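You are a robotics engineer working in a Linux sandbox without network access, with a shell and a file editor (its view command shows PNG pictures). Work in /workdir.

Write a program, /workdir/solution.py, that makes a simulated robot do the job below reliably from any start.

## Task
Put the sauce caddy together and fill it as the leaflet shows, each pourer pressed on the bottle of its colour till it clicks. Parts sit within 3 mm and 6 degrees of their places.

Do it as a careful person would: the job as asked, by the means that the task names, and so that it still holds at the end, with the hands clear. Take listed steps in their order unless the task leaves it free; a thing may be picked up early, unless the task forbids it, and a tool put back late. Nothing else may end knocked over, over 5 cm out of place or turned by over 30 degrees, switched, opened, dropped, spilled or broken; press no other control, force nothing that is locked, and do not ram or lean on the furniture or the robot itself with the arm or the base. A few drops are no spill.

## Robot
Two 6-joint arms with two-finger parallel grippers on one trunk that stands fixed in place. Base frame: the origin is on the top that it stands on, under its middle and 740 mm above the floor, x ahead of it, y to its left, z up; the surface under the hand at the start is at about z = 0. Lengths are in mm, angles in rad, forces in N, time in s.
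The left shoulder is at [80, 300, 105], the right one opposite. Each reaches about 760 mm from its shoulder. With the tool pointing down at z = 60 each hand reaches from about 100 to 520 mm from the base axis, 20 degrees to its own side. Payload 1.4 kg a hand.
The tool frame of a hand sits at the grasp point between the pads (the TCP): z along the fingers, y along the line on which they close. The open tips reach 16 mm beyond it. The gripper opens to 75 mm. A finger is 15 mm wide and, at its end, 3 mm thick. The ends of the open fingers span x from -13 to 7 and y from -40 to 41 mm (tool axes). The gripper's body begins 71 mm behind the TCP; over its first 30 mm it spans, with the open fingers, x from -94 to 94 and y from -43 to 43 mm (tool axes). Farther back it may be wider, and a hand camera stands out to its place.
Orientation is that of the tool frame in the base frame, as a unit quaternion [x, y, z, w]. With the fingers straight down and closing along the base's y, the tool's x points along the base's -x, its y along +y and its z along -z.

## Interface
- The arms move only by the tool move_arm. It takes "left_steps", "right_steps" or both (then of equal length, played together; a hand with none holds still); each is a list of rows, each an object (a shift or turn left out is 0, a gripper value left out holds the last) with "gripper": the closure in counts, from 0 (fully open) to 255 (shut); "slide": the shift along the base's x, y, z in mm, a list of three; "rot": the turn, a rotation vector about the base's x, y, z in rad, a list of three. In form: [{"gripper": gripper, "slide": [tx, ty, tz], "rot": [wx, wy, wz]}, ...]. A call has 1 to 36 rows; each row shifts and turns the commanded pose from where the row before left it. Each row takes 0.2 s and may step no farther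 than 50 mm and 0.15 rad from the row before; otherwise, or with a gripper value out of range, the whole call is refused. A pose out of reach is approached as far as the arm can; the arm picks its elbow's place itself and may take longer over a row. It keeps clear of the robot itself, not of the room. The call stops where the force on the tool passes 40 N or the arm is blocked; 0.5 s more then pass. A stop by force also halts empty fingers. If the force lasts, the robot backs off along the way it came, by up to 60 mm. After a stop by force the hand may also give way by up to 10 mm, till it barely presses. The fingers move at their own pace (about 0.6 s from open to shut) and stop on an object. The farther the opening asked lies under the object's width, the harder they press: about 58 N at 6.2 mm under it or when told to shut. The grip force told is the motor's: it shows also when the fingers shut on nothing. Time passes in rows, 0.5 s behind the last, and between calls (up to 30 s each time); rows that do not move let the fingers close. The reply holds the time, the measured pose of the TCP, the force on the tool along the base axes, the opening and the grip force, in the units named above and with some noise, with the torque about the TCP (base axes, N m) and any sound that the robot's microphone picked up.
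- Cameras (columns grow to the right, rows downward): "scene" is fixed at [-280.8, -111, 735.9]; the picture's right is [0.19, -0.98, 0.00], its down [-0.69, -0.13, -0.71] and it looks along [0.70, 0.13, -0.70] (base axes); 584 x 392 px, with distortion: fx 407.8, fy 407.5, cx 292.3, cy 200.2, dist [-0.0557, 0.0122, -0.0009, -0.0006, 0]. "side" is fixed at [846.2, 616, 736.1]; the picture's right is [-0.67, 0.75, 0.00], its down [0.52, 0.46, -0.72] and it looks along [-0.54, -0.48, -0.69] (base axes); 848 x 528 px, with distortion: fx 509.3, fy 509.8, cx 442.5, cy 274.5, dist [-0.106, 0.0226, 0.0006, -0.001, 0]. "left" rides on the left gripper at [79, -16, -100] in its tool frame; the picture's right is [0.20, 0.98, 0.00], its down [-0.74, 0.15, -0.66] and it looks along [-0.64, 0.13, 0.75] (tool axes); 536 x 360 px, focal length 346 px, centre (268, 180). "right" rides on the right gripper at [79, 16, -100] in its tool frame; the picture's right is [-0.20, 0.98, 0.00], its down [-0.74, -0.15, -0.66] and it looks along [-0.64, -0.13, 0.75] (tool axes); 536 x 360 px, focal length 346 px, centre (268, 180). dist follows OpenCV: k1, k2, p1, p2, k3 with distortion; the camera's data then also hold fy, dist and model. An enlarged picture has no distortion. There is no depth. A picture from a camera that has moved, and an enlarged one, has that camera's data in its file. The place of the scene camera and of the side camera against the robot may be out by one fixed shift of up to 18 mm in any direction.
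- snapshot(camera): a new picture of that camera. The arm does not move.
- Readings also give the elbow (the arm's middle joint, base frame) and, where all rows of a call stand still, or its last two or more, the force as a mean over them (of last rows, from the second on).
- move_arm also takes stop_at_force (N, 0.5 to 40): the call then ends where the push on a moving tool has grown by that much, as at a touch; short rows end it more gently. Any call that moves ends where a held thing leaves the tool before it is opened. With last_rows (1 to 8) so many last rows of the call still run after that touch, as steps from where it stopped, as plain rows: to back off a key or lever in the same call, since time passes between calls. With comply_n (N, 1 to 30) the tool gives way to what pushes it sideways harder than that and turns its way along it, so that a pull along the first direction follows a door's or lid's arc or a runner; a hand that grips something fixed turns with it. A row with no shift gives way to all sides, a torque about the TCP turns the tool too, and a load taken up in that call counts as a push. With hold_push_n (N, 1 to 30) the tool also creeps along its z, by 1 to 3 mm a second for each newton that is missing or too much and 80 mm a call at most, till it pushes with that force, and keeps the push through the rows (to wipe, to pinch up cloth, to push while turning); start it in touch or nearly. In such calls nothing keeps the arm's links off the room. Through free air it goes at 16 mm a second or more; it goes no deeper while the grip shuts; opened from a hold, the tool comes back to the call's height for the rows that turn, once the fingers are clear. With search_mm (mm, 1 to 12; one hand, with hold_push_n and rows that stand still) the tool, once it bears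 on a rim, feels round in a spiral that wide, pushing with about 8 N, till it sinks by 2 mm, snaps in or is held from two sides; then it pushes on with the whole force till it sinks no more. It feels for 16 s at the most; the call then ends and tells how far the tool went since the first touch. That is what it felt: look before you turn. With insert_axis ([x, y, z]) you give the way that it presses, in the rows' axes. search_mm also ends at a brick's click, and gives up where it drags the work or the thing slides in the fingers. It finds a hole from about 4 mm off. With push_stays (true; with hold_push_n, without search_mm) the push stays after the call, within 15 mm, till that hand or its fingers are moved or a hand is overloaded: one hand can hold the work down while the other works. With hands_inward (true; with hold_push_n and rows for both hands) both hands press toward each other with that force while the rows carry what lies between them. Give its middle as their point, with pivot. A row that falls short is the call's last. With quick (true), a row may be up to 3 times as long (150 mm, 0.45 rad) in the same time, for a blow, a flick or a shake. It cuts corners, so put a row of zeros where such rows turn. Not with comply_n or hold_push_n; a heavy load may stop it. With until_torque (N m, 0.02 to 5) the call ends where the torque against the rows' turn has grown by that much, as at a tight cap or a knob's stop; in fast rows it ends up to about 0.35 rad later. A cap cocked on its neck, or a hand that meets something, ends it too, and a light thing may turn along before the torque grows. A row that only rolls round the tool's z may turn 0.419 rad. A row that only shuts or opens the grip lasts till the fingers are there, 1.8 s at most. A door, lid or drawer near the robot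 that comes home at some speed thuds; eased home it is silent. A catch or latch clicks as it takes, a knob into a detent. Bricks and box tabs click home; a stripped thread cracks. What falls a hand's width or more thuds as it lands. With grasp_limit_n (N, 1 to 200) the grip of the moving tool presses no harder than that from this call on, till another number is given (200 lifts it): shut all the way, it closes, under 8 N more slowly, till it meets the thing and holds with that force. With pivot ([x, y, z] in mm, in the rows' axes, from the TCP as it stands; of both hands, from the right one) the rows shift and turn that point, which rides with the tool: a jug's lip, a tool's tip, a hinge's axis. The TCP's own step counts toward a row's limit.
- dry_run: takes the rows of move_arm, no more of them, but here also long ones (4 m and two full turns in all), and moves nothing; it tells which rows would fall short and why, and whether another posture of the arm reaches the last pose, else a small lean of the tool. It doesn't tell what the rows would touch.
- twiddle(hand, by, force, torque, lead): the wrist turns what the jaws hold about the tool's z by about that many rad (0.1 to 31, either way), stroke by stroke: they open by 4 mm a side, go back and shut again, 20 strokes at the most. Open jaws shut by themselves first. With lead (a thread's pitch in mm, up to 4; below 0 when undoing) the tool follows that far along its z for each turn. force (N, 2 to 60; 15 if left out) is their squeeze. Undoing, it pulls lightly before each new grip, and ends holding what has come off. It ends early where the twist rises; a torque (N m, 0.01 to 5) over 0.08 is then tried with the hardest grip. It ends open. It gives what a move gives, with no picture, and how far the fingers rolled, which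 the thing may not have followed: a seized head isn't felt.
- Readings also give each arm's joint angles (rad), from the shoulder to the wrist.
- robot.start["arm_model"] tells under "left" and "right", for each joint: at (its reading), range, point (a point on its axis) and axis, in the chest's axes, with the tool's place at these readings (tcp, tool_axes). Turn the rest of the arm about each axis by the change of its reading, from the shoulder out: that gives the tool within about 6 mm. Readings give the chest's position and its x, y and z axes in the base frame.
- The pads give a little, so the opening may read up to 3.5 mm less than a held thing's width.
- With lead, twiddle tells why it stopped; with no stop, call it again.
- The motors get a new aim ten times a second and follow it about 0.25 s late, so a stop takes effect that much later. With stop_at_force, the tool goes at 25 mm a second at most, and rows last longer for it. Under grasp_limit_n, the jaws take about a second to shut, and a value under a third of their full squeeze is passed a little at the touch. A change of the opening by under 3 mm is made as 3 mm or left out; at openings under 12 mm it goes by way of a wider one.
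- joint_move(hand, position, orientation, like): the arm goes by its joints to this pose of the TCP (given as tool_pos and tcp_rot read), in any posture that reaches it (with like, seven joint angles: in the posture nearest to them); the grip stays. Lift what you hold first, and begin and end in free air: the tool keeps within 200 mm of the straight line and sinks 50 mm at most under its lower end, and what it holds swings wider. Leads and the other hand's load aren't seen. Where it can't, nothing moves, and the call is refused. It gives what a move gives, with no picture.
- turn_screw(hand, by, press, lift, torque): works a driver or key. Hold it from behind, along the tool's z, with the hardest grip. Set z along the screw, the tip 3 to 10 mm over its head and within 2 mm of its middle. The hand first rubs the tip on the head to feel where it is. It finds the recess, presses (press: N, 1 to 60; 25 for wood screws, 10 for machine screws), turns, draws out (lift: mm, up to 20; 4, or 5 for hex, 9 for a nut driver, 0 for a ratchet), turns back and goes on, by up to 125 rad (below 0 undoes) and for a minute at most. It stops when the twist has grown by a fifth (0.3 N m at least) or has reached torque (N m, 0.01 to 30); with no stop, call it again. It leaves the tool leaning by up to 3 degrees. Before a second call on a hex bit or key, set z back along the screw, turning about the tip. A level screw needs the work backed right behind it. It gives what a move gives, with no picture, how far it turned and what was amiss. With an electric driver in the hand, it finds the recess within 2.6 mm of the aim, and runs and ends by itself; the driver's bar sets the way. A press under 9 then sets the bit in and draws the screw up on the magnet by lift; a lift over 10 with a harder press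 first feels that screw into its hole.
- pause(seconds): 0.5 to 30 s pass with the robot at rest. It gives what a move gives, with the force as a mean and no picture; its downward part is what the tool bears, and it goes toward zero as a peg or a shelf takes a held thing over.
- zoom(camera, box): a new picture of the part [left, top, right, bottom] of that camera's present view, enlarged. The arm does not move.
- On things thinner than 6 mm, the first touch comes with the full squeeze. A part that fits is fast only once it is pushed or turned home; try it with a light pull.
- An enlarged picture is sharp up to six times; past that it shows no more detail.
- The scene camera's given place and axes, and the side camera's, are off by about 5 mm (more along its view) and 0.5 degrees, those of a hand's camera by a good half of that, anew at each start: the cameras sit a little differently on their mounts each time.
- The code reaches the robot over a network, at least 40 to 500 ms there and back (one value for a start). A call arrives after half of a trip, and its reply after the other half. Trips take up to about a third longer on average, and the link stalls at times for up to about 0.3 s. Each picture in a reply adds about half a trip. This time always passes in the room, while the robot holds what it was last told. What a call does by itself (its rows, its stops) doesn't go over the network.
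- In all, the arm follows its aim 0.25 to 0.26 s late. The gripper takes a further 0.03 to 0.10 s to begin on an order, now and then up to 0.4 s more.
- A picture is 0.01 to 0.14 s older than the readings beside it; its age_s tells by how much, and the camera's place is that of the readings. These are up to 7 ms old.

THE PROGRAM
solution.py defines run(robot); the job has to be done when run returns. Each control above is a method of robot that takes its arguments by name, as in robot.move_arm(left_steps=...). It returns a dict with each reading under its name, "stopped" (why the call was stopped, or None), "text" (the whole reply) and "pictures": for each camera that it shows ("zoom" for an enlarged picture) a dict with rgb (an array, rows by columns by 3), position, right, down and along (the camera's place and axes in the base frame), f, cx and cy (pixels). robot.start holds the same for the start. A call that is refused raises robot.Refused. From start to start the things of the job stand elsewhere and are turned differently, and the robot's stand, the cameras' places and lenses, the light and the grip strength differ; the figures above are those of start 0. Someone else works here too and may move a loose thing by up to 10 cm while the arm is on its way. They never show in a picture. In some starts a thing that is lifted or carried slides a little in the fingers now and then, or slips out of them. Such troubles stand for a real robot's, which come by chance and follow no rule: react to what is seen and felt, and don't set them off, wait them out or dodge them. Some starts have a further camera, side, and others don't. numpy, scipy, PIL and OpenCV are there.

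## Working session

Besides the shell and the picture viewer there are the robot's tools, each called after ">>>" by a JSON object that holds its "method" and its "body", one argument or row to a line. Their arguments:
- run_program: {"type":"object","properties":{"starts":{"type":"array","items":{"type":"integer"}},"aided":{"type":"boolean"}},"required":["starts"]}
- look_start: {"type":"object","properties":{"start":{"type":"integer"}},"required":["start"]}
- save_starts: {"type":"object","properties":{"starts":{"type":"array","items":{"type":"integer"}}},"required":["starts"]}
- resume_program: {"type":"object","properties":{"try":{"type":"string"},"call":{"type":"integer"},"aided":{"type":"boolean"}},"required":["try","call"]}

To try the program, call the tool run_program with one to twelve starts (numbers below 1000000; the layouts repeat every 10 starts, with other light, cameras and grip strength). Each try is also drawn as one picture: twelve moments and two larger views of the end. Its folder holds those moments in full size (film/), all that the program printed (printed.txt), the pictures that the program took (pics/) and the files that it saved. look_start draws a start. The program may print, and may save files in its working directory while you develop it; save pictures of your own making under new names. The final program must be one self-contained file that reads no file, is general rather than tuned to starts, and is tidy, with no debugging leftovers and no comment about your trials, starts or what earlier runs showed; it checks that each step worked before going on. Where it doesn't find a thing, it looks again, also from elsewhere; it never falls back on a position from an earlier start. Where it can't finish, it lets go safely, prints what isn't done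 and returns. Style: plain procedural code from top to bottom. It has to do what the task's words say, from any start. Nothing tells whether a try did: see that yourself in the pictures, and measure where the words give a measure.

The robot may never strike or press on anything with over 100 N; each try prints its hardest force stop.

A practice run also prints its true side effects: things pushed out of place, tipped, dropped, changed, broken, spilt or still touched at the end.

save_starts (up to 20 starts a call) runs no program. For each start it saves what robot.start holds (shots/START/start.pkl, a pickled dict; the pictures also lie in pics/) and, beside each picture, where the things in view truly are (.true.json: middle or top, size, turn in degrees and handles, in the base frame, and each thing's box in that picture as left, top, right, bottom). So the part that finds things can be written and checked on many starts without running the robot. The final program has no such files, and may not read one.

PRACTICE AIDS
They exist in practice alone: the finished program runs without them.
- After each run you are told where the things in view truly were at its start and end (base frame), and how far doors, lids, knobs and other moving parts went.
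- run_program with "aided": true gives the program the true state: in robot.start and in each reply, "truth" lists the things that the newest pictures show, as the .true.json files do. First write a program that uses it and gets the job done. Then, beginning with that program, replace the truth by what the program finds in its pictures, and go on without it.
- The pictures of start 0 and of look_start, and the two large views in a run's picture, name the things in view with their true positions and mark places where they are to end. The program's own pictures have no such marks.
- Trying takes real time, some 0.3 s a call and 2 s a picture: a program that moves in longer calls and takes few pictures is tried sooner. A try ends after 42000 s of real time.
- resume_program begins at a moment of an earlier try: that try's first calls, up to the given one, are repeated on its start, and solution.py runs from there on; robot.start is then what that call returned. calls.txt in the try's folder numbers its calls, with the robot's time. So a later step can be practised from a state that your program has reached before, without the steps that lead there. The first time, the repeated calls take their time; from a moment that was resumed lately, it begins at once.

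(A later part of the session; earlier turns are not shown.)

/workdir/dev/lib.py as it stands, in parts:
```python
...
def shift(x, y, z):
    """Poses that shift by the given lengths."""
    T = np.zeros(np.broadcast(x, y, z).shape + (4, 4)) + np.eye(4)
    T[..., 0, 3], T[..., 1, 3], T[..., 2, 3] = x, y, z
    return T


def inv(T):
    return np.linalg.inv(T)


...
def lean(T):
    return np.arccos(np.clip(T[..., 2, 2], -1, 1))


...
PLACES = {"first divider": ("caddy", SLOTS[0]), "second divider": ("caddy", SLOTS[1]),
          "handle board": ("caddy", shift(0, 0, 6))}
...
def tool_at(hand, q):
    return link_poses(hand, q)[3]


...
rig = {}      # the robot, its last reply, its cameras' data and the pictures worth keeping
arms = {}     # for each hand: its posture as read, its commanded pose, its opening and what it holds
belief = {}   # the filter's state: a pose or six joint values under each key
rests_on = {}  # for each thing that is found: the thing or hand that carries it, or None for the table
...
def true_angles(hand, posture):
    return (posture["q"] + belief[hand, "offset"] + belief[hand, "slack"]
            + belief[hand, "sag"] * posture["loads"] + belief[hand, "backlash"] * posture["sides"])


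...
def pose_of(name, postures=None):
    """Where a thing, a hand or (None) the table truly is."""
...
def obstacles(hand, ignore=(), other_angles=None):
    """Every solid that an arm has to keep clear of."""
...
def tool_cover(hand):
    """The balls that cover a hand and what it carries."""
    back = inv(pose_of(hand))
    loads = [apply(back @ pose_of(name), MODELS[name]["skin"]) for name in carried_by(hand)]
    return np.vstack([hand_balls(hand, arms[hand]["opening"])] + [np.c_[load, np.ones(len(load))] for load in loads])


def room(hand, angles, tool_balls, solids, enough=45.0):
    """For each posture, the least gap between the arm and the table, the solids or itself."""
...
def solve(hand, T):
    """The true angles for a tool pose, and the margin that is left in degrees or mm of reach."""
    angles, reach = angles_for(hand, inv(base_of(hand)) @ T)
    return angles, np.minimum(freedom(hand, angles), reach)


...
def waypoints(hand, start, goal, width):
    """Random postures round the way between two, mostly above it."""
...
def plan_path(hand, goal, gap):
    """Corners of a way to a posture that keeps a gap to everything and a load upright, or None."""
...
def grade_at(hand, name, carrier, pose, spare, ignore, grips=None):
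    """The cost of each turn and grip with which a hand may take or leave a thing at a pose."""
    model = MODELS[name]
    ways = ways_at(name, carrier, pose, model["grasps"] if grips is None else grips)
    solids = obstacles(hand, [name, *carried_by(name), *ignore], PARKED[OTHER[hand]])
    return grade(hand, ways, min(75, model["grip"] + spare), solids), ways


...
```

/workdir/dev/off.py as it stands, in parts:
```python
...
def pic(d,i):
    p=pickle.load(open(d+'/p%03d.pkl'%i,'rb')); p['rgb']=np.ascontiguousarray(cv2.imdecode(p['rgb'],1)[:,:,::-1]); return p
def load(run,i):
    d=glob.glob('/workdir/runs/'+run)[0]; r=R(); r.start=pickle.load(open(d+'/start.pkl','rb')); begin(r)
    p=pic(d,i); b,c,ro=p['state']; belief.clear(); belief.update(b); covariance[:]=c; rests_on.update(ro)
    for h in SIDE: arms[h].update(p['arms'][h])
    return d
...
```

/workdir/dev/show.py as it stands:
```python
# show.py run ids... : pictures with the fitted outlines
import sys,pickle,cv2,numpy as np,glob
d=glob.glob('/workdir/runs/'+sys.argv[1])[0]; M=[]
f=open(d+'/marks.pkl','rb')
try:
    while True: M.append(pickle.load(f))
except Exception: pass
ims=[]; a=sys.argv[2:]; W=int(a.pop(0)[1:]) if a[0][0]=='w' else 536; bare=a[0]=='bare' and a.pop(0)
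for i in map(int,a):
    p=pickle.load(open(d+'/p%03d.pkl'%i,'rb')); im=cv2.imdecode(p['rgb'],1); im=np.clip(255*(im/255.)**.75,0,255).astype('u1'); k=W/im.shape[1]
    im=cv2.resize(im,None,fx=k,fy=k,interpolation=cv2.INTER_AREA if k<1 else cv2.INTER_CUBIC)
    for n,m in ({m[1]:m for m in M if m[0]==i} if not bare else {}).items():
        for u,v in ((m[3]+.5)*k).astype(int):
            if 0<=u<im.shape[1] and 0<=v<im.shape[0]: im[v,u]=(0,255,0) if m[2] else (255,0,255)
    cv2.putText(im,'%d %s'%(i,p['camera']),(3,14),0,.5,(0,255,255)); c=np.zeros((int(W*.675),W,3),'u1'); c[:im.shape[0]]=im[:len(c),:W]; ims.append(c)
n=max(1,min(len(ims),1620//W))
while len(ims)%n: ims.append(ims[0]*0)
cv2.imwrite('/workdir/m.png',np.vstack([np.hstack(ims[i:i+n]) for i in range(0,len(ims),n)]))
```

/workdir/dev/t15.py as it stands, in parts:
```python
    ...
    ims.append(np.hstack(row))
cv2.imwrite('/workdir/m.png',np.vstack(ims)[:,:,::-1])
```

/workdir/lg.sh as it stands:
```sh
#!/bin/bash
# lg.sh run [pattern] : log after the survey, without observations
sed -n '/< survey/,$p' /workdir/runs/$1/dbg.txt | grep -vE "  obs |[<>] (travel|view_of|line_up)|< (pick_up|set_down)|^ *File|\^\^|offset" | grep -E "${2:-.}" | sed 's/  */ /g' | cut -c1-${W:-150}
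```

```bash
cd /workdir; ./lg.sh 013_start32 | grep -vE "press -?[0-9]|press_on|> |STOPPED" | sed -n '/plan red bottle/,$p' | sed 's/truth //; s/ tilt 0//' | head -120
```

```text
 275 plan red bottle left cost 0.7 tilt 10 [ 0. 0. 64.]
 292 red bottle err [-6.7 -0.7 0.7]
 312 red bottle err [-5.8 -1.8 -0.2] tilt 1
 312 caddy err [-6. -1.5 0.1] yaw -0.4
 315 lowered red bottle h 4.0 F [-0.3 -0.1 -1.2]
 320 seated red bottle h -0.6 F [-1.2 1.5 0.1] [-0.4 -0.1 -0.6 -0.2 -0. 0. ]
 323 placed red bottle [0.8 1.1 0. 0. 0. 0. ]
 323 red bottle err [-5.1 -2.2 -0.2]
 323 caddy err [-5.9 -1.2 0.1] yaw -0.4
 323 plan blue bottle left cost 0.7 [ 0. 0. 64.]
 342 blue bottle err [-6.5 -0.1 -0.1]
 358 blue bottle err [-5.7 -0.5 0.2] tilt 2
 358 caddy err [-6. -1.3 0.1] yaw -0.4
 361 lowered blue bottle h 5.2 F [ 0.3 -0.7 -1. ]
 364 seated blue bottle h 0.8 F [-1.4 1.4 1. ] [ 0.1 -0. 0.8 0. -0. -0. ]
 367 placed blue bottle [ 2. 2.2 0. -0. -0. 0. ]
 367 blue bottle err [-5.5 -1.7 -0.2]
 367 caddy err [-6. -1.4 0.2] yaw -0.4
 367 plan blue bottle left cost 1.8 tilt 20 [ 0. 0. 64.]
 381 blue bottle err [-5.9 -1.4 0.9]
 392 blue bottle err [-5.1 -1. -1.7] tilt 1
 392 caddy err [-5.8 -1.2 0.3] yaw -0.4
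 396 lowered blue bottle h 3.5 F [ 0.4 -2. 0. ]
 401 seated blue bottle h -0.1 F [-0.2 1.4 -0.8] [ 0.2 -0.7 -0.1 0.1 -0.1 0.1]
 404 placed blue bottle [-1. -1. 0.1 -0. 0. -0. ]
 404 blue bottle err [-6.5 -1.3 0.1]
 404 caddy err [-5.8 -1.2 0.4] yaw -0.4
 404 plan yellow bottle left cost 1.1 tilt 10 [ 0. 0. 64.]
 436 yellow bottle err [-4.9 -0.8 0.2]
 464 yellow bottle err [-5.6 -2.4 0.6] tilt 2
 464 caddy err [-6. -1.2 0.3] yaw -0.4
 467 lowered yellow bottle h 4.2 F [ 0.6 0.5 -0.6]
 470 seated yellow bottle h 0.6 F [-1.4 0.1 0.5] [-0.7 0.6 0.6 0.1 -0.1 0.1]
 472 placed yellow bottle [-1.3 0.4 -0. -0. -0. -0. ]
 472 yellow bottle err [-5.4 0. -0.2]
 472 caddy err [-5.9 -1.3 0.2] yaw -0.4
 472 plan red pourer left cost 0.8 tilt 20 [ 0. 0. 19.]
 489 red pourer err [-7.5 -1. 0.7]
 508 red pourer err [-5.1 -2.2 3.2] tilt 1
 508 red bottle err [-4.5 0.9 -0.5]
 533 placed red pourer [ 0.3 -0.2 3.2 0.3 0.4 -0. ]
 533 red pourer err [-4.8 0.3 3.9]
 533 red bottle err [-4.7 0.6 -0.8]
 533 plan red pourer left cost 0.8 tilt 20 [ 0. 0. 19.]
 545 red pourer err [-5.2 -0.5 1.7]
 548 red pourer err [-3.9 -0.6 3. ] tilt 1
 548 red bottle err [-4.2 1.7 -1.4]
 565 KEY heard snap
 573 placed red pourer [ 0.3 -0.2 2.3 0.2 0.5 0. ]
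 573 red pourer err [-4.9 -0.5 3.1]
 573 red bottle err [-4.7 -0.1 -1.7]
 573 plan red pourer left cost 0.8 tilt 20 [ 0. 0. 19.]
 583 red pourer err [-5.4 -1.8 2.3] tilt 1
 588 red pourer err [-4.4 -0.9 3.6] tilt 1
 588 red bottle err [ -4.7 -0.2 -14.1] tilt 1
 613 placed red pourer [ 0.1 -0.1 1.5 -0. 0.3 -0. ]
 613 red pourer err [-4.9 -1. 2.5]
 613 red bottle err [-4.6 -0.7 -1.5]
 613 plan blue pourer left cost 0.7 tilt 10 [ 0. 0. 19.]
 632 blue pourer err [-4.8 0.1 0.7]
 667 blue pourer err [-5.9 -1.2 1.7] tilt 1
 667 blue bottle err [-6.5 -2. -0.7]
 685 KEY heard snap
 690 placed blue pourer [-0. 0. -0. -0.4 -0.2 0. ]
 690 blue pourer err [-5.8 -1.5 1.8]
 690 blue bottle err [-6.1 -1.6 -0.6]
 690 plan yellow pourer left cost 0.7 tilt 20 [ 0. 0. 19.]
 705 yellow pourer err [-7. -2.4 2.2]
 714 yellow pourer err [-5. 0.3 1.8]
 714 yellow bottle err [-7.8 0.2 -0.7]
 729 KEY heard snap
 739 placed yellow pourer [ 0.1 -0.2 0.9 0.3 -0.2 -0. ]
 739 yellow pourer err [-5.8 -1. 2.8]
 739 yellow bottle err [-5.9 -0.8 -0.6]
 739 plan chilli pot left cost 0.7 tilt 10 [ 0. 0. 60.]
 753 chilli pot err [-6.4 -1.4 0.4]
 773 chilli pot err [-4.6 -1. 0.8]
 773 caddy err [-5.6 -1.1 0. ] yaw -0.2
 776 lowered chilli pot h 4.3 F [-0.1 -0.6 0.2]
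 779 seated chilli pot h 0.8 F [ 1.9 -1.1 0.4] [-0.2 0. 0.8 0. 0.1 -0.3]
 782 placed chilli pot [-0.3 0.8 0. -0. 0. 0. ]
 782 chilli pot err [-5.4 -0.7 0.3]
 782 caddy err [-5.4 -1. 0.2] yaw -0.2
 782 plan pepper shaker left cost 0.8 [ 0. 0. 60.]
 798 pepper shaker err [-6.7 -0.7 -0.6]
 798 SETBACK no way for the pepper shaker
 821 < recover None cpu 0.8
 821 SETBACK no way for the pepper shaker
 821 < recover None cpu 0.7
 821 SETBACK no way for the pepper shaker
 821 < recover None cpu 0.7
 821 SETBACK no way for the pepper shaker
 821 < recover None cpu 0.7
 821 SETBACK no way for the pepper shaker
 821 < recover None cpu 0.7
 821 SETBACK no way for the pepper shaker
 821 < recover None cpu 0.7
 821 SETBACK no way for the pepper shaker
 821 < recover None cpu 0.7
 821 SETBACK no way for the pepper shaker
 821 < recover None cpu 0.7
 821 Traceback (most recent call last):
 try: _run(robot)
 keep_trying(lambda: misplacement(name) < 0.75, lambda: advance(name))
 raise RuntimeError("gave up")
RuntimeError: gave up
 821 leaflet err [ -0.6 -11.9 0. ] yaw 0.6
 821 caddy err [-5.6 -1.3 -0.2] yaw -0.2
 821 first divider err [-5.2 -1.5 -0.7] yaw 179.8
 821 second divider err [-5.4 -1.4 -0.8] yaw 179.8
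 821 handle board err [-5.4 -1.2 -0.2] yaw 179.7
 821 red bottle err [-4.9 -0.9 -1.4]
 821 blue bottle err [-5.8 -1.9 -0.5]
 821 yellow bottle err [-6. -1.1 -0.9]
 821 red pourer err [-5.3 -1.1 2.6]
 821 blue pourer err [-5.6 -1.8 1.7]
 821 yellow pourer err [-5.9 -1.2 2.5]
 821 toothpick pot err [-6. -0.7 0. ]
 821 pepper shaker err [-7.4 -0.7 1.2]
 821 chilli pot err [-5.6 -1. -0. ]
```

```bash
cd /workdir; sed -n '/plan red pourer/,/placed red pourer/p' runs/013_start32/dbg.txt | grep obs | head -32 | cut -c1-130 | sed 's/  */ /g'
```

```text
 481 obs 150 left red pourer OK sup 0.81 d2 3 n 65 step [-0.2 -0.8 0. -0. -0. -0. ] sig [1.2 1.3 0.7]
 494 obs 151 left red pourer OK sup 0.79 d2 3 n 57 step [ 0.5 0.2 1.8 -0.1 -0.2 -0. ] sig [1.4 0.7 1.5]
 494 obs 152 scene red pourer OK sup 0.83 d2 2 n 42 step [ 0.8 0.7 0.3 0.1 0.1 -0. ] sig [0.9 0.7 1. ]
 494 obs 153 side red pourer OK sup 0.73 d2 1 n 33 step [-0.1 0.1 -0. 0. 0.4 0. ] sig [0.7 0.5 0.8]
 494 obs 153 side caddy OK sup 0.86 d2 0 n 427 step [-0. -0.1 -0. -0. 0. -0. ] sig [1.1 1.1 0.4]
 494 obs 152 scene caddy OK sup 0.83 d2 0 n 423 step [-0. 0.2 0. -0. 0. -0. ] sig [0.4 0.4 0.4]
 494 obs 151 left red bottle OK sup 0.65 d2 6 n 68 step [-0.4 -0.7 -0.6 -0.1 -0. -0. ] sig [1.2 1.2 0.6]
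 494 obs 153 side red bottle OK sup 0.83 d2 2 n 44 step [-0.1 -0.2 -0.1 -0. -0.1 -0. ] sig [0.6 0.7 0.5]
 494 obs 152 scene red bottle OK sup 0.68 d2 2 n 56 step [-0. 0.3 0. 0. 0. 0. ] sig [0.4 0.5 0.4]
 496 obs 154 left red pourer OK sup 0.80 d2 1 n 55 step [-0.2 -0.1 0.3 -0.1 -0.3 0. ] sig [1.1 0.4 1.1]
 496 obs 155 scene red pourer OK sup 0.82 d2 0 n 31 step [ 0.2 0.1 0. 0. -0. -0. ] sig [0.7 0.5 0.8]
 496 obs 156 side caddy OK sup 0.85 d2 0 n 424 step [-0. -0.1 -0. -0. 0. 0. ] sig [1.1 1.1 0.4]
 496 obs 155 scene caddy OK sup 0.83 d2 1 n 423 step [-0. 0.2 0. -0. 0. -0. ] sig [0.4 0.4 0.4]
 496 obs 155 scene red bottle OK sup 0.80 d2 12 n 45 step [-2.5 -2.1 -0.2 0. -0. 0. ] sig [1.1 1.1 0.4]
 496 obs 154 left red bottle OK sup 0.73 d2 12 n 42 step [ 1.5 -0.5 -0.5 -0.1 -0.1 -0. ] sig [0.7 0.7 0.6]
 502 obs 157 left red pourer OK sup 0.76 d2 0 n 46 step [-0.1 0. 0.1 -0. -0.4 0. ] sig [1.1 0.3 1.2]
 502 obs 158 scene red pourer OK sup 0.78 d2 1 n 32 step [-0. 0.3 -0.3 -0. -0.2 0. ] sig [0.7 0.4 0.8]
 502 obs 158 scene caddy OK sup 0.84 d2 0 n 423 step [-0.1 0.3 -0. 0. 0. -0. ] sig [1.1 1.1 0.4]
 502 obs 158 scene red bottle OK sup 0.82 d2 4 n 43 step [-1.7 -0.8 -0.1 0. -0. 0. ] sig [1.2 1.2 0.4]
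 507 obs 159 left red pourer OK sup 0.78 d2 0 n 43 step [ 0.1 -0.1 -0. 0. -0. 0. ] sig [1.2 0.3 1.2]
 507 obs 160 scene red pourer OK sup 0.79 d2 4 n 31 step [-0.3 0.4 -0.5 -0.1 -0. 0. ] sig [0.8 0.4 0.8]
 507 obs 160 scene caddy OK sup 0.84 d2 0 n 424 step [-0.1 0.1 -0. 0. 0. -0. ] sig [1.1 1.1 0.4]
 507 obs 160 scene red bottle OK sup 0.84 d2 1 n 39 step [-0.5 -0.1 -0. -0. -0. 0. ] sig [1.3 1.2 0.5]
 507 obs 159 left red bottle OK sup 0.79 d2 22 n 30 step [ 3. 0.7 -0. -0. -0. -0.1] sig [0.8 0.7 0.6]
 533 obs 163 side caddy OK sup 0.85 d2 1 n 425 step [-0.2 -0.5 0. -0. 0. 0.1] sig [1.1 1.1 0.5]
 533 obs 162 scene caddy OK sup 0.83 d2 1 n 424 step [-0.1 0.2 0.1 -0. -0. -0. ] sig [0.5 0.4 0.4]
 533 obs 162 scene red bottle OK sup 0.79 d2 2 n 36 step [-1.2 0.5 -0. 0. -0. 0. ] sig [1.2 1.2 0.5]
 533 obs 161 left red pourer OK sup 0.82 d2 19 n 64 step [ 3.3 -1.2 2.3 0.3 0.2 -0.1] sig [1. 0.7 1.6]
 533 obs 162 scene red pourer OK sup 0.77 d2 5 n 45 step [ 0.5 -0.3 1. 0. 0.2 -0. ] sig [0.6 0.4 0.9]
 533 obs 163 side red pourer OK sup 0.80 d2 3 n 28 step [ 0.3 -0.2 0.2 0.1 -0. -0. ] sig [0.6 0.4 0.8]
 536 obs 165 scene red bottle OK sup 0.83 d2 0 n 37 step [-0.8 -0.3 -0. -0. -0. -0. ] sig [1.5 1.5 0.5]
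 536 obs 164 left red pourer OK sup 0.80 d2 13 n 65 step [ 1.8 -1.6 -1.4 0.1 -0. -0.1] sig [0.9 0.7 1.3]
```

```bash
cd /workdir/dev; cat > crop.py <<'EOF'
# crop.py run name ids... : enlarged crops round the fitted outline of one thing (bare | marked)
import sys,pickle,cv2,numpy as np,glob
d=glob.glob('/workdir/runs/'+sys.argv[1])[0]; name=sys.argv[2]; M=[]
f=open(d+'/marks.pkl','rb')
try:
    while True: M.append(pickle.load(f))
except Exception: pass
ims=[]; S=400 if len(sys.argv)<=11 else 270
for i in map(int,sys.argv[3:]):
    p=pickle.load(open(d+'/p%03d.pkl'%i,'rb')); im=cv2.imdecode(p['rgb'],1); im=np.clip(255*(im/255.)**.75,0,255).astype('u1')
    ms={m[1]:m for m in M if m[0]==i}; px=ms[name][3] if name in ms else np.array([[0,0],im.shape[1::-1]]); c=(px.min(0)+px.max(0))/2; r=max(25,(1.1 if name in ms else 1)*abs(px-c).max()*(1.5 if 'pourer' in name else 1.1)); k=S/2/r
    im=cv2.warpAffine(im,np.array([[k,0,S/2-k*c[0]],[0,k,S/2-k*c[1]]]),(S,S),flags=cv2.INTER_CUBIC)
    for n,m in ms.items():
        for u,v in (m[3]-c)*k+S/2: cv2.circle(im,(int(round(u)),int(round(v))),1,((0,255,0) if n==name else (255,255,0)) if m[2] else (255,0,255),-1)
    cv2.putText(im,'%d %s'%(i,p['camera']),(3,14),0,.5,(0,255,255)); ims.append(im)
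n=min(len(ims),1620//S)
while len(ims)%n: ims.append(ims[0]*0)
cv2.imwrite('/workdir/m.png',np.vstack([np.hstack(ims[i:i+n]) for i in range(0,len(ims),n)]))
EOF
python3 crop.py 013_start32 "red pourer" 150 151 152 153 159 160 161 162
```

```text
(no output)
```

View /workdir/m.png

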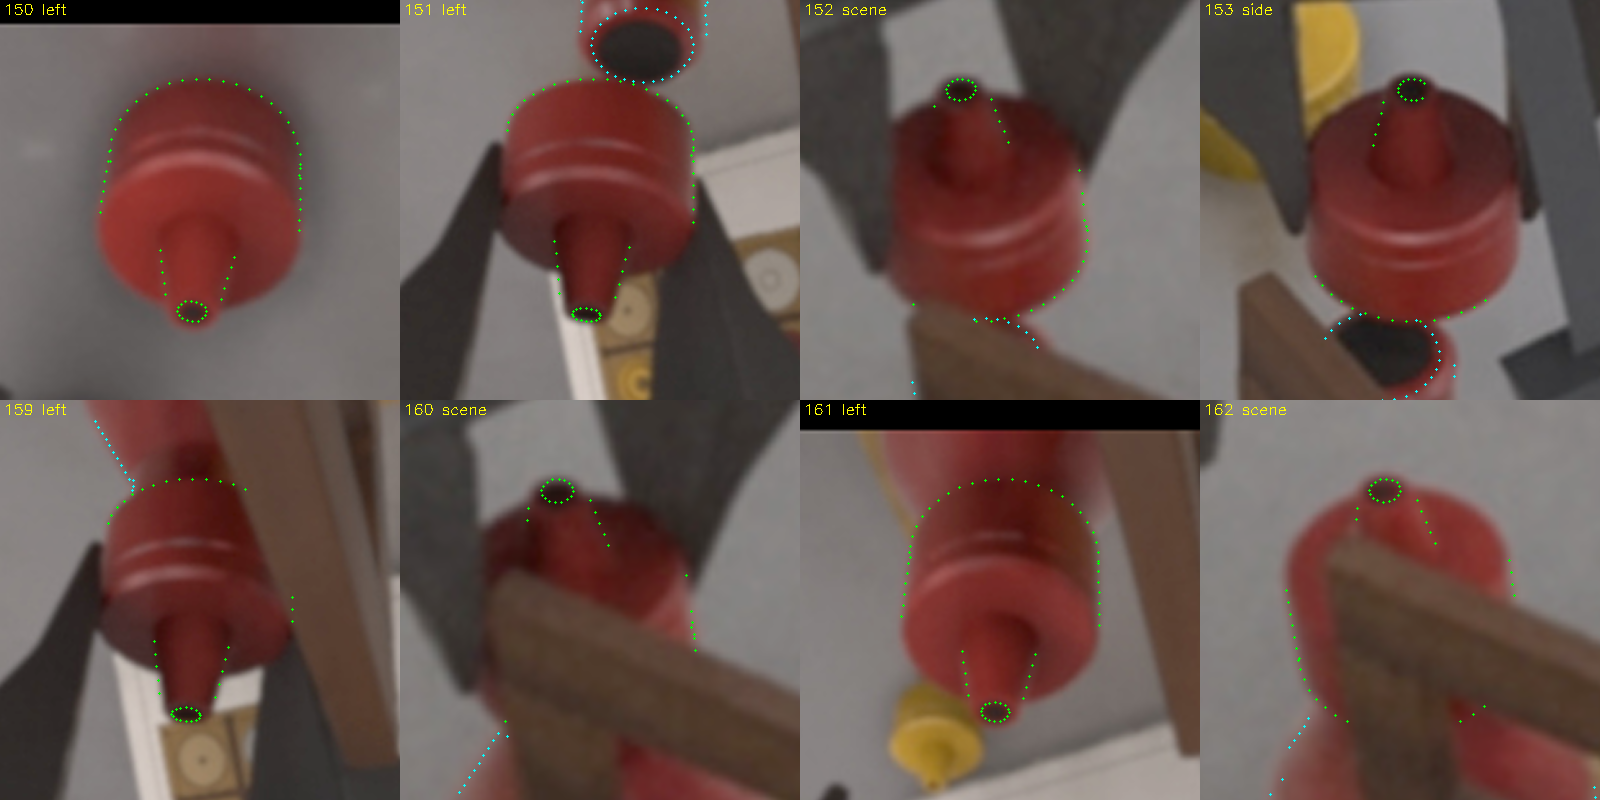

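```bash
cd /workdir; ./lg.sh 013_start29 | grep -vE "press -?[0-9]|press_on|> |STOPPED" | sed 's/truth //; s/ tilt 0//' | head -50; cd dev; cat > t18.py <<'EOF'
from off import *
import os,sys,time
for run,name in (('013_start32','pepper shaker'),('013_start29','blue bottle')):
    n=len(glob.glob('/workdir/runs/'+run+'/p*.pkl'))-1; load(run,n); rig['unknown']=[]
    hand=rests_on[name]; carrier,place=PLACES[name]
    costs,ways=grade_at(hand,name,carrier,pose_of(carrier)@place,8,(),inv(belief[name])[None]); k=costs.argmin()
    T=shift(0,0,54)@ways[k,0,0]; q,m=solve(hand,T); q0=true_angles(hand,arms[hand])
    print(hand,costs.min(),q0,q,m,room(hand,np.array([q0,q]),tool_cover(hand),obstacles(hand)),pose_of(hand)[:3,3],T[:3,3])
    for g in (16,16,8,8): t=time.time(); print(plan_path(hand,q,g) is not None,'%.1f'%(time.time()-t),end=' ')
    nodes=waypoints(hand,q0,q,1.0); print(len(nodes),(room(hand,nodes,tool_cover(hand),obstacles(hand))>16).sum(),(lean(tool_at(hand,nodes)@belief[name])<.4).sum())
EOF
python3 t18.py
```

```text
 118 < survey None cpu 24.1
 118 CALLS 30
 118 < choose_holder_pose cpu 0.3
 118 < choose_caddy_pose cpu 6.2
 169 < drag None cpu 0.3
 169 caddy err [-3.9 -8. 0.1] yaw -0.5
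 169 plan first divider left cost 2.2 tilt 45 [-22. 0. 33.]
 183 first divider err [-3.1 -8.4 -1. ] yaw 180.0 tilt 1
 200 first divider err [-3.8 -7.9 2.7] yaw 179.5 tilt 1
 200 caddy err [-4.1 -7.9 0.3] yaw -0.5
 204 lowered first divider h 3.7 F [-0.6 0. 0.9]
 205 seated first divider h 2.6 F [-0.3 -1.4 1.1] [ 0.6 -0.1 2.6 -0.2 -0.4 0.1]
 208 placed first divider [-0.5 -0. 0.2 -0.2 0.1 -0.1]
 208 first divider err [-3.4 -7.9 0.6] yaw 179.5
 208 caddy err [-3.9 -7.6 0.4] yaw -0.3
 208 plan second divider right cost 0.6 tilt 20 [-22. 0. 33.]
 230 second divider err [-2.9 -0.8 -0.6] yaw 179.8 tilt 1
 260 second divider err [-3.2 -8.6 1.8] yaw 179.6
 260 caddy err [-3.7 -7.7 0.7] yaw -0.3
 264 lowered second divider h 3.9 F [-4.2 -2.9 -1.5]
 266 seated second divider h 0.6 F [-0.4 -0.5 2.3] [ 0.6 0.5 0.7 0. -0.3 -0.1]
 269 placed second divider [-0.3 -0.3 -0.1 0.6 -0.1 0. ]
 269 second divider err [-3.6 -8.3 0.6] yaw 179.4
 269 caddy err [-3.6 -7.7 0.8] yaw -0.6
 269 plan handle board right cost 1.0 tilt 25 [-37. 0. 95.]
 299 handle board err [-3. -1.5 -0.7] yaw 179.7 tilt 5
 335 handle board err [-4.9 -7.6 2.4] yaw -179.3 tilt 1
 335 caddy err [-3.3 -7.5 0.7] yaw -0.6
 338 lowered handle board h 2.3 F [0.5 1.2 0.9]
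 340 seated handle board h 1.5 F [-1.5 0.3 -0.4] [ 1.2 0.8 1.5 0.2 -0.4 0.2]
 343 placed handle board [ 0.1 -0. 0.3 0. 0.2 0.1]
 343 handle board err [-3.7 -7.5 1.1] yaw 179.5
 343 caddy err [-4.4 -7.6 0.7] yaw -0.6
 343 plan red bottle right cost 0.9 tilt 10 [ 0. 0. 64.]
 365 red bottle err [ 1.3 -4.3 -0.1]
 365 SETBACK no way for the red bottle
 378 < recover None cpu 1.7
 378 SETBACK no way for the red bottle
 399 < recover None cpu 1.5
 439 red bottle err [-0.2 -7.7 0.7] tilt 1
 439 caddy err [-4. -7.6 1.3] yaw -0.5
 443 lowered red bottle h 4.0 F [ 0. 1.4 -2.1]
 446 seated red bottle h -0.7 F [-0.2 0.7 -1.6] [ 0.1 -0.5 -0.7 -0.1 -0. -0.1]
 450 placed red bottle [-0.6 0.1 0.1 -0. 0. -0. ]
 450 red bottle err [ 0.5 -8.6 1.1]
 450 caddy err [-4.4 -7.5 1.4] yaw -0.5
 450 plan blue bottle left cost 0.7 tilt 10 [ 0. 0. 64.]
 476 blue bottle err [-6.6 -8.1 -0.6]
 476 SETBACK no way for the blue bottle
 493 < recover None cpu 1.4
left 0.5457901416853971 [1.18 0.49 1.25 1.41 1.55 1.88] [0.38 0.32 1.5  1.35 1.56 1.29] 12.339152657188283 [45.    4.63] [170.83 -92.53 117.04] [354.65 133.56 119.75]
False 9.4 False 9.2 False 10.0 False 9.9 347 221 344
left 0.44535136626551225 [1.41 0.6  1.08 1.43 1.4  1.75] [0.5  0.17 1.67 1.27 1.38 1.72] 16.55459158396251 [45.    4.78] [  58.54 -145.33  120.69] [314.44  69.75 125.43]
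False 7.6 False 7.9 False 8.5 False 8.5 314 156 313
```

```bash
cd /workdir; grep -E "obs|calibrate" runs/013_start38/dbg.txt | sed -n '/> calibrate/,/< calibrate/p' | grep -E "caddy" | head -20 | cut -c1-130 | sed 's/  */ /g'; tail -22 runs/013_start38/dbg.txt | cut -c1-330 | grep -v "^ *File"
```

```text
 22 obs 10 left caddy NO sup 0.47 d2 18 n 435 step [ 1.4 -1.3 -29.1 -2.4 -7.7 -0.3] sig [23.8 22.7 27. ]
 25 obs 11 left caddy OK sup 0.71 d2 10 n 382 step [ 6.4 3.5 -2.2 -4.5 -0.5 -1.5] sig [28.5 19.7 19.7]
 29 obs 12 left caddy NO sup 0.67 d2 32 n 436 step [-4. 1.5 0.2 1.1 -0.4 1.7] sig [3.7 3.3 1.5]
 33 obs 13 left caddy NO sup 0.84 d2 31 n 422 step [-6.5 1. 6.5 2.5 0.9 0.7] sig [4.1 4.3 3.6]
 37 obs 14 left caddy OK sup 0.60 d2 14 n 348 step [ -2.6 -13.7 11.5 0.3 1.3 1.3] sig [ 8.9 11.9 5.7]
 40 obs 15 left caddy NO sup 0.67 d2 44 n 252 step [-3.6 -1.1 4.6 0.4 0.8 0.5] sig [2. 2.4 1. ]
 45 obs 16 left caddy NO sup 0.55 d2 40 n 462 step [-2.3 2. -1.5 1.2 -0.6 0.3] sig [1.7 2. 1.3]
 49 obs 17 left caddy NO sup 0.81 d2 34 n 373 step [-7.7 6.9 2.3 0.5 0.5 0. ] sig [1.8 3.2 1.7]
 53 obs 18 left caddy NO sup 0.79 d2 93 n 421 step [-3.2 2.6 0.3 2.1 0.6 0.2] sig [1.6 2. 1.5]
 62 obs 19 right caddy OK sup 0.68 d2 6 n 517 step [ 2.5 -16.7 -4.6 0.2 -4.5 -2.8] sig [38.8 28.1 46.9]
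 65 obs 20 right caddy NO sup 0.74 d2 36 n 517 step [-12.7 12.4 16.9 -1.3 -0.7 -1.4] sig [5.7 4.2 6.2]
 69 obs 21 right caddy OK sup 0.65 d2 9 n 397 step [ 2.6 1.2 11. -1. -0. -0.1] sig [4.9 3.3 8.4]
 72 obs 22 right caddy OK sup 0.67 d2 13 n 488 step [-5.7 2.8 -1.3 -0.3 0.4 -0.7] sig [2.4 2.2 2.4]
 77 obs 23 right caddy NO sup 0.48 d2 25 n 454 step [-7.4 2.1 7. -1.7 0.4 -0.2] sig [4.1 2.9 3.4]
 80 obs 24 right caddy OK sup 0.54 d2 10 n 459 step [ 0.8 -3.6 10.6 -1.1 -0.2 -0.2] sig [3.9 2.5 3.9]
 83 obs 25 right caddy NO sup 0.77 d2 30 n 362 step [-9. 2.8 1.1 -0. 0.1 -0.6] sig [1.9 1.8 2.3]
 86 obs 26 right caddy OK sup 0.53 d2 16 n 430 step [-4.3 0.3 -1.6 -0.2 -0. -0.5] sig [1.8 1.8 2.1]
 89 obs 27 right caddy OK sup 0.58 d2 6 n 460 step [-0.4 1.7 -3.5 0.4 -0. -0.1] sig [2.1 1.3 1.7]
 89 obs 10 left caddy OK sup 0.59 d2 1 n 434 step [ 4.4 6. -2.6 1.2 -0.4 0.6] sig [ 9.9 10. 10.5]
 89 obs 11 left caddy OK sup 0.75 d2 23 n 331 step [-7.8 -4.8 3.9 -1.1 1. -0.6] sig [3.1 3.1 2. ]
    t = time.process_time(); say('>', n, *[x for x in a if isinstance(x, str)]); r = f(*a, **k)
                                                                                     ~^^^^^^^^^
    raise RuntimeError("not found: " + ", ".join(missing))
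RuntimeError: not found: red bottle, red pourer, pepper shaker, chilli pot

 319    truth caddy err [-2.5  9.2 -0. ] yaw -0.6 tilt 0
 319    truth first divider err [12.5  3.   0.2] yaw -0.5 tilt 0
 319    truth second divider err [13.1  3.   0.1] yaw -0.7 tilt 0
 319    truth handle board err [13.3  3.1  0.2] yaw -0.8 tilt 0
 319    truth blue pourer err [-1.2  2.1  1. ]  tilt 0
 319    truth toothpick pot err [0.4 3.  0. ]  tilt 0
 319    truth blue bottle err [-0.7  2.3 -0.5]  tilt 0
 319    truth yellow bottle err [-0.   2.9 -0.5]  tilt 0
 319    truth yellow pourer err [131.8 -68.9   1. ]  tilt 0
 319 cpu 136
 319 left offset [-0.62, -2.55, -0.93, 0.73, -1.34, -1.08] sag [0.0, 0.01, -0.08, 0.48, 0.6, -0.0] backlash [-0.17, -0.05, -0.0, 0.09, 0.07, -0.0] slack [0.0, 0.0, 0.0, 0.0, 0.0, -0.0] eye [1.3 2.1 4.1 0.5 0.3 0.2]
 319 right offset [-0.46, -3.32, 0.71, 2.18, 1.78, -4.68] sag [0.0, 0.15, 0.26, 0.26, 0.48, 0.0] backlash [-0.07, -0.01, 0.0, 0.01, 0.05, 0.0] slack [-0.0, -0.0, -0.0, -0.0, -0.0, 0.0] eye [-1.   4.4  2.9 -0.3 -0.1 -0.1]
 319 stand [ 9.6 -0.   1.  -1.1  0.1  0.7]
 319 scene [-0.5 13.   2.9 -0.2 -0.1  0.1]
 319 side [2.1 6.5 7.9 0.3 0.2 0.3]
```

```bash
cd /workdir; sed -n '/^ 399 < recover/,/placed red bottle/p' runs/013_start29/dbg.txt | grep obs | cut -c1-130 | sed 's/  */ /g'; grep -E "offset|stand|scene \[|side \[" runs/013_start29/dbg.txt | tail -5;  grep -E "obs|calibrate" runs/013_start29/dbg.txt | sed -n '/> calibrate/,/< calibrate/p' | grep -E "right" | head -40 | awk '{printf "%s %s %s %s d%s | ", $3,$5,$(($5=="caddy"||$5=="holder")?6:7),$(($5=="caddy"||$5=="holder")?8:9),$(($5=="caddy"||$5=="holder")?10:11)}'
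```

```text
 427 obs 123 right red bottle OK sup 0.78 d2 6 n 135 step [ 1.1 0.8 -2.7 0. -0.5 -0. ] sig [1.5 0.7 1.5]
 427 obs 124 scene red bottle OK sup 0.51 d2 2 n 83 step [-0.1 -1. -0.1 -0. 0. 0. ] sig [1. 0.8 1. ]
 427 obs 124 scene caddy OK sup 0.86 d2 0 n 398 step [ 0.1 -0. 0. -0. 0. 0. ] sig [1. 1. 0.4]
 434 obs 125 right red bottle OK sup 0.77 d2 1 n 134 step [-0.1 -0. 0.1 -0.1 0. 0. ] sig [1.1 0.4 1.2]
 434 obs 126 scene red bottle OK sup 0.58 d2 14 n 84 step [0.9 0.5 0.5 0.3 0.1 0. ] sig [0.8 0.5 0.9]
 434 obs 126 scene caddy OK sup 0.86 d2 0 n 404 step [ 0.1 -0. 0. -0. 0. 0. ] sig [1.1 1.1 0.4]
 434 obs 125 right caddy OK sup 0.73 d2 21 n 103 step [ 2.5 0.6 3.1 0.2 -0.2 0. ] sig [0.8 0.5 0.8]
 439 obs 127 right red bottle OK sup 0.78 d2 0 n 132 step [-0.1 0.1 -0.3 -0.1 -0. 0. ] sig [1.1 0.3 1.1]
 439 obs 128 scene red bottle OK sup 0.58 d2 9 n 82 step [ 0.4 -0.2 0.4 0.2 0.1 0. ] sig [0.6 0.4 0.7]
 439 obs 128 scene caddy OK sup 0.87 d2 0 n 405 step [-0.1 -0.1 0. -0. 0. -0. ] sig [1.1 1.1 0.4]
 439 obs 127 right caddy OK sup 0.78 d2 5 n 103 step [0.3 0.1 0.8 0. 0. 0. ] sig [0.6 0.5 0.5]
 450 obs 130 scene caddy OK sup 0.86 d2 0 n 405 step [-0. -0. 0. -0. 0. -0.] sig [1.1 1.1 0.4]
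 450 obs 129 right caddy OK sup 0.76 d2 6 n 124 step [-0.8 0.3 0.3 0.1 0.1 0.1] sig [0.5 0.5 0.4]
 450 obs 129 right red bottle OK sup 0.79 d2 7 n 125 step [-1.4 0.6 0.4 -0.3 0.2 -0. ] sig [1.5 1.5 0.4]
 450 obs 130 scene red bottle OK sup 0.74 d2 11 n 120 step [ 0.8 -0.1 0.3 0.1 0.1 0. ] sig [0.5 0.4 0.4]
 493 left offset [-0.48, -0.04, -0.29, 1.49, -0.48, 1.76] sag [0.0, 0.01, -0.02, 0.21, -0.07, -0.0] backlash [-0.1, 0.25, -0.0, 0.01, 0.1, -0.0] slack [0.11, 0.07, -0.08, -0.08, 0.03, -0.01] eye [-1.4  1.1  1.1 -0.  -0.1  0. ]
 493 right offset [1.11, -2.23, 0.72, 0.06, 0.81, -0.36] sag [0.0, 0.24, -0.24, 1.36, 0.89, -0.0] backlash [-0.11, -0.01, 0.0, -0.04, -0.05, -0.0] slack [0.16, 0.21, 0.12, 0.03, -0.06, -0.01] eye [-1.5  0.3 -4.4  0.1 -0.4 -0.1]
 493 stand [ 0.  -3.2 -6.1  0.5 -0.3 -0.5]
 493 scene [ -7.    1.6 -12.3   0.    0.3  -0.1]
 493 side [ 1.3 -6.3 -1.6 -0.6 -0.1 -0. ]
17 caddy OK 0.64 d4 | 18 caddy OK 0.76 d23 | 19 caddy NO 0.72 d31 | 20 caddy OK 0.50 d10 | 21 caddy NO 0.71 d56 | 22 caddy OK 0.69 d15 | 23 caddy NO 0.82 d72 | 24 caddy NO 0.60 d33 | 25 caddy OK 0.73 d12 | 17 caddy OK 0.64 d1 | 18 caddy OK 0.76 d10 | 18 holder OK 0.68 d6 | 18 first OK 0.71 d12 | 18 second OK 0.81 d6 | 19 caddy NO 0.73 d50 | 19 holder NO 0.50 d12 | 19 first OK 0.64 d1 | 19 second NO 0.60 d79 | 19 handle NO 0.37 d13 | 20 caddy OK 0.75 d23 | 21 caddy OK 0.72 d9 | 22 caddy OK 0.65 d13 | 22 holder OK 0.52 d2 | 22 first NO 0.45 d9 | 22 second NO 0.50 d7 | 23 caddy OK 0.83 d19 | 23 holder OK 0.68 d15 | 23 first OK 0.67 d4 | 23 second OK 0.72 d10 | 24 caddy OK 0.60 d6 | 24 holder NO 0.33 d10 | 24 first NO 0.49 d6 | 25 caddy NO 0.80 d54 | 25 holder NO 0.46 d4 | 25 first OK 0.51 d10 | 
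```

```bash
cd /workdir/dev; python3 show.py 013_start29 127 128 129 130 19 25
```

```text
(no output)
```

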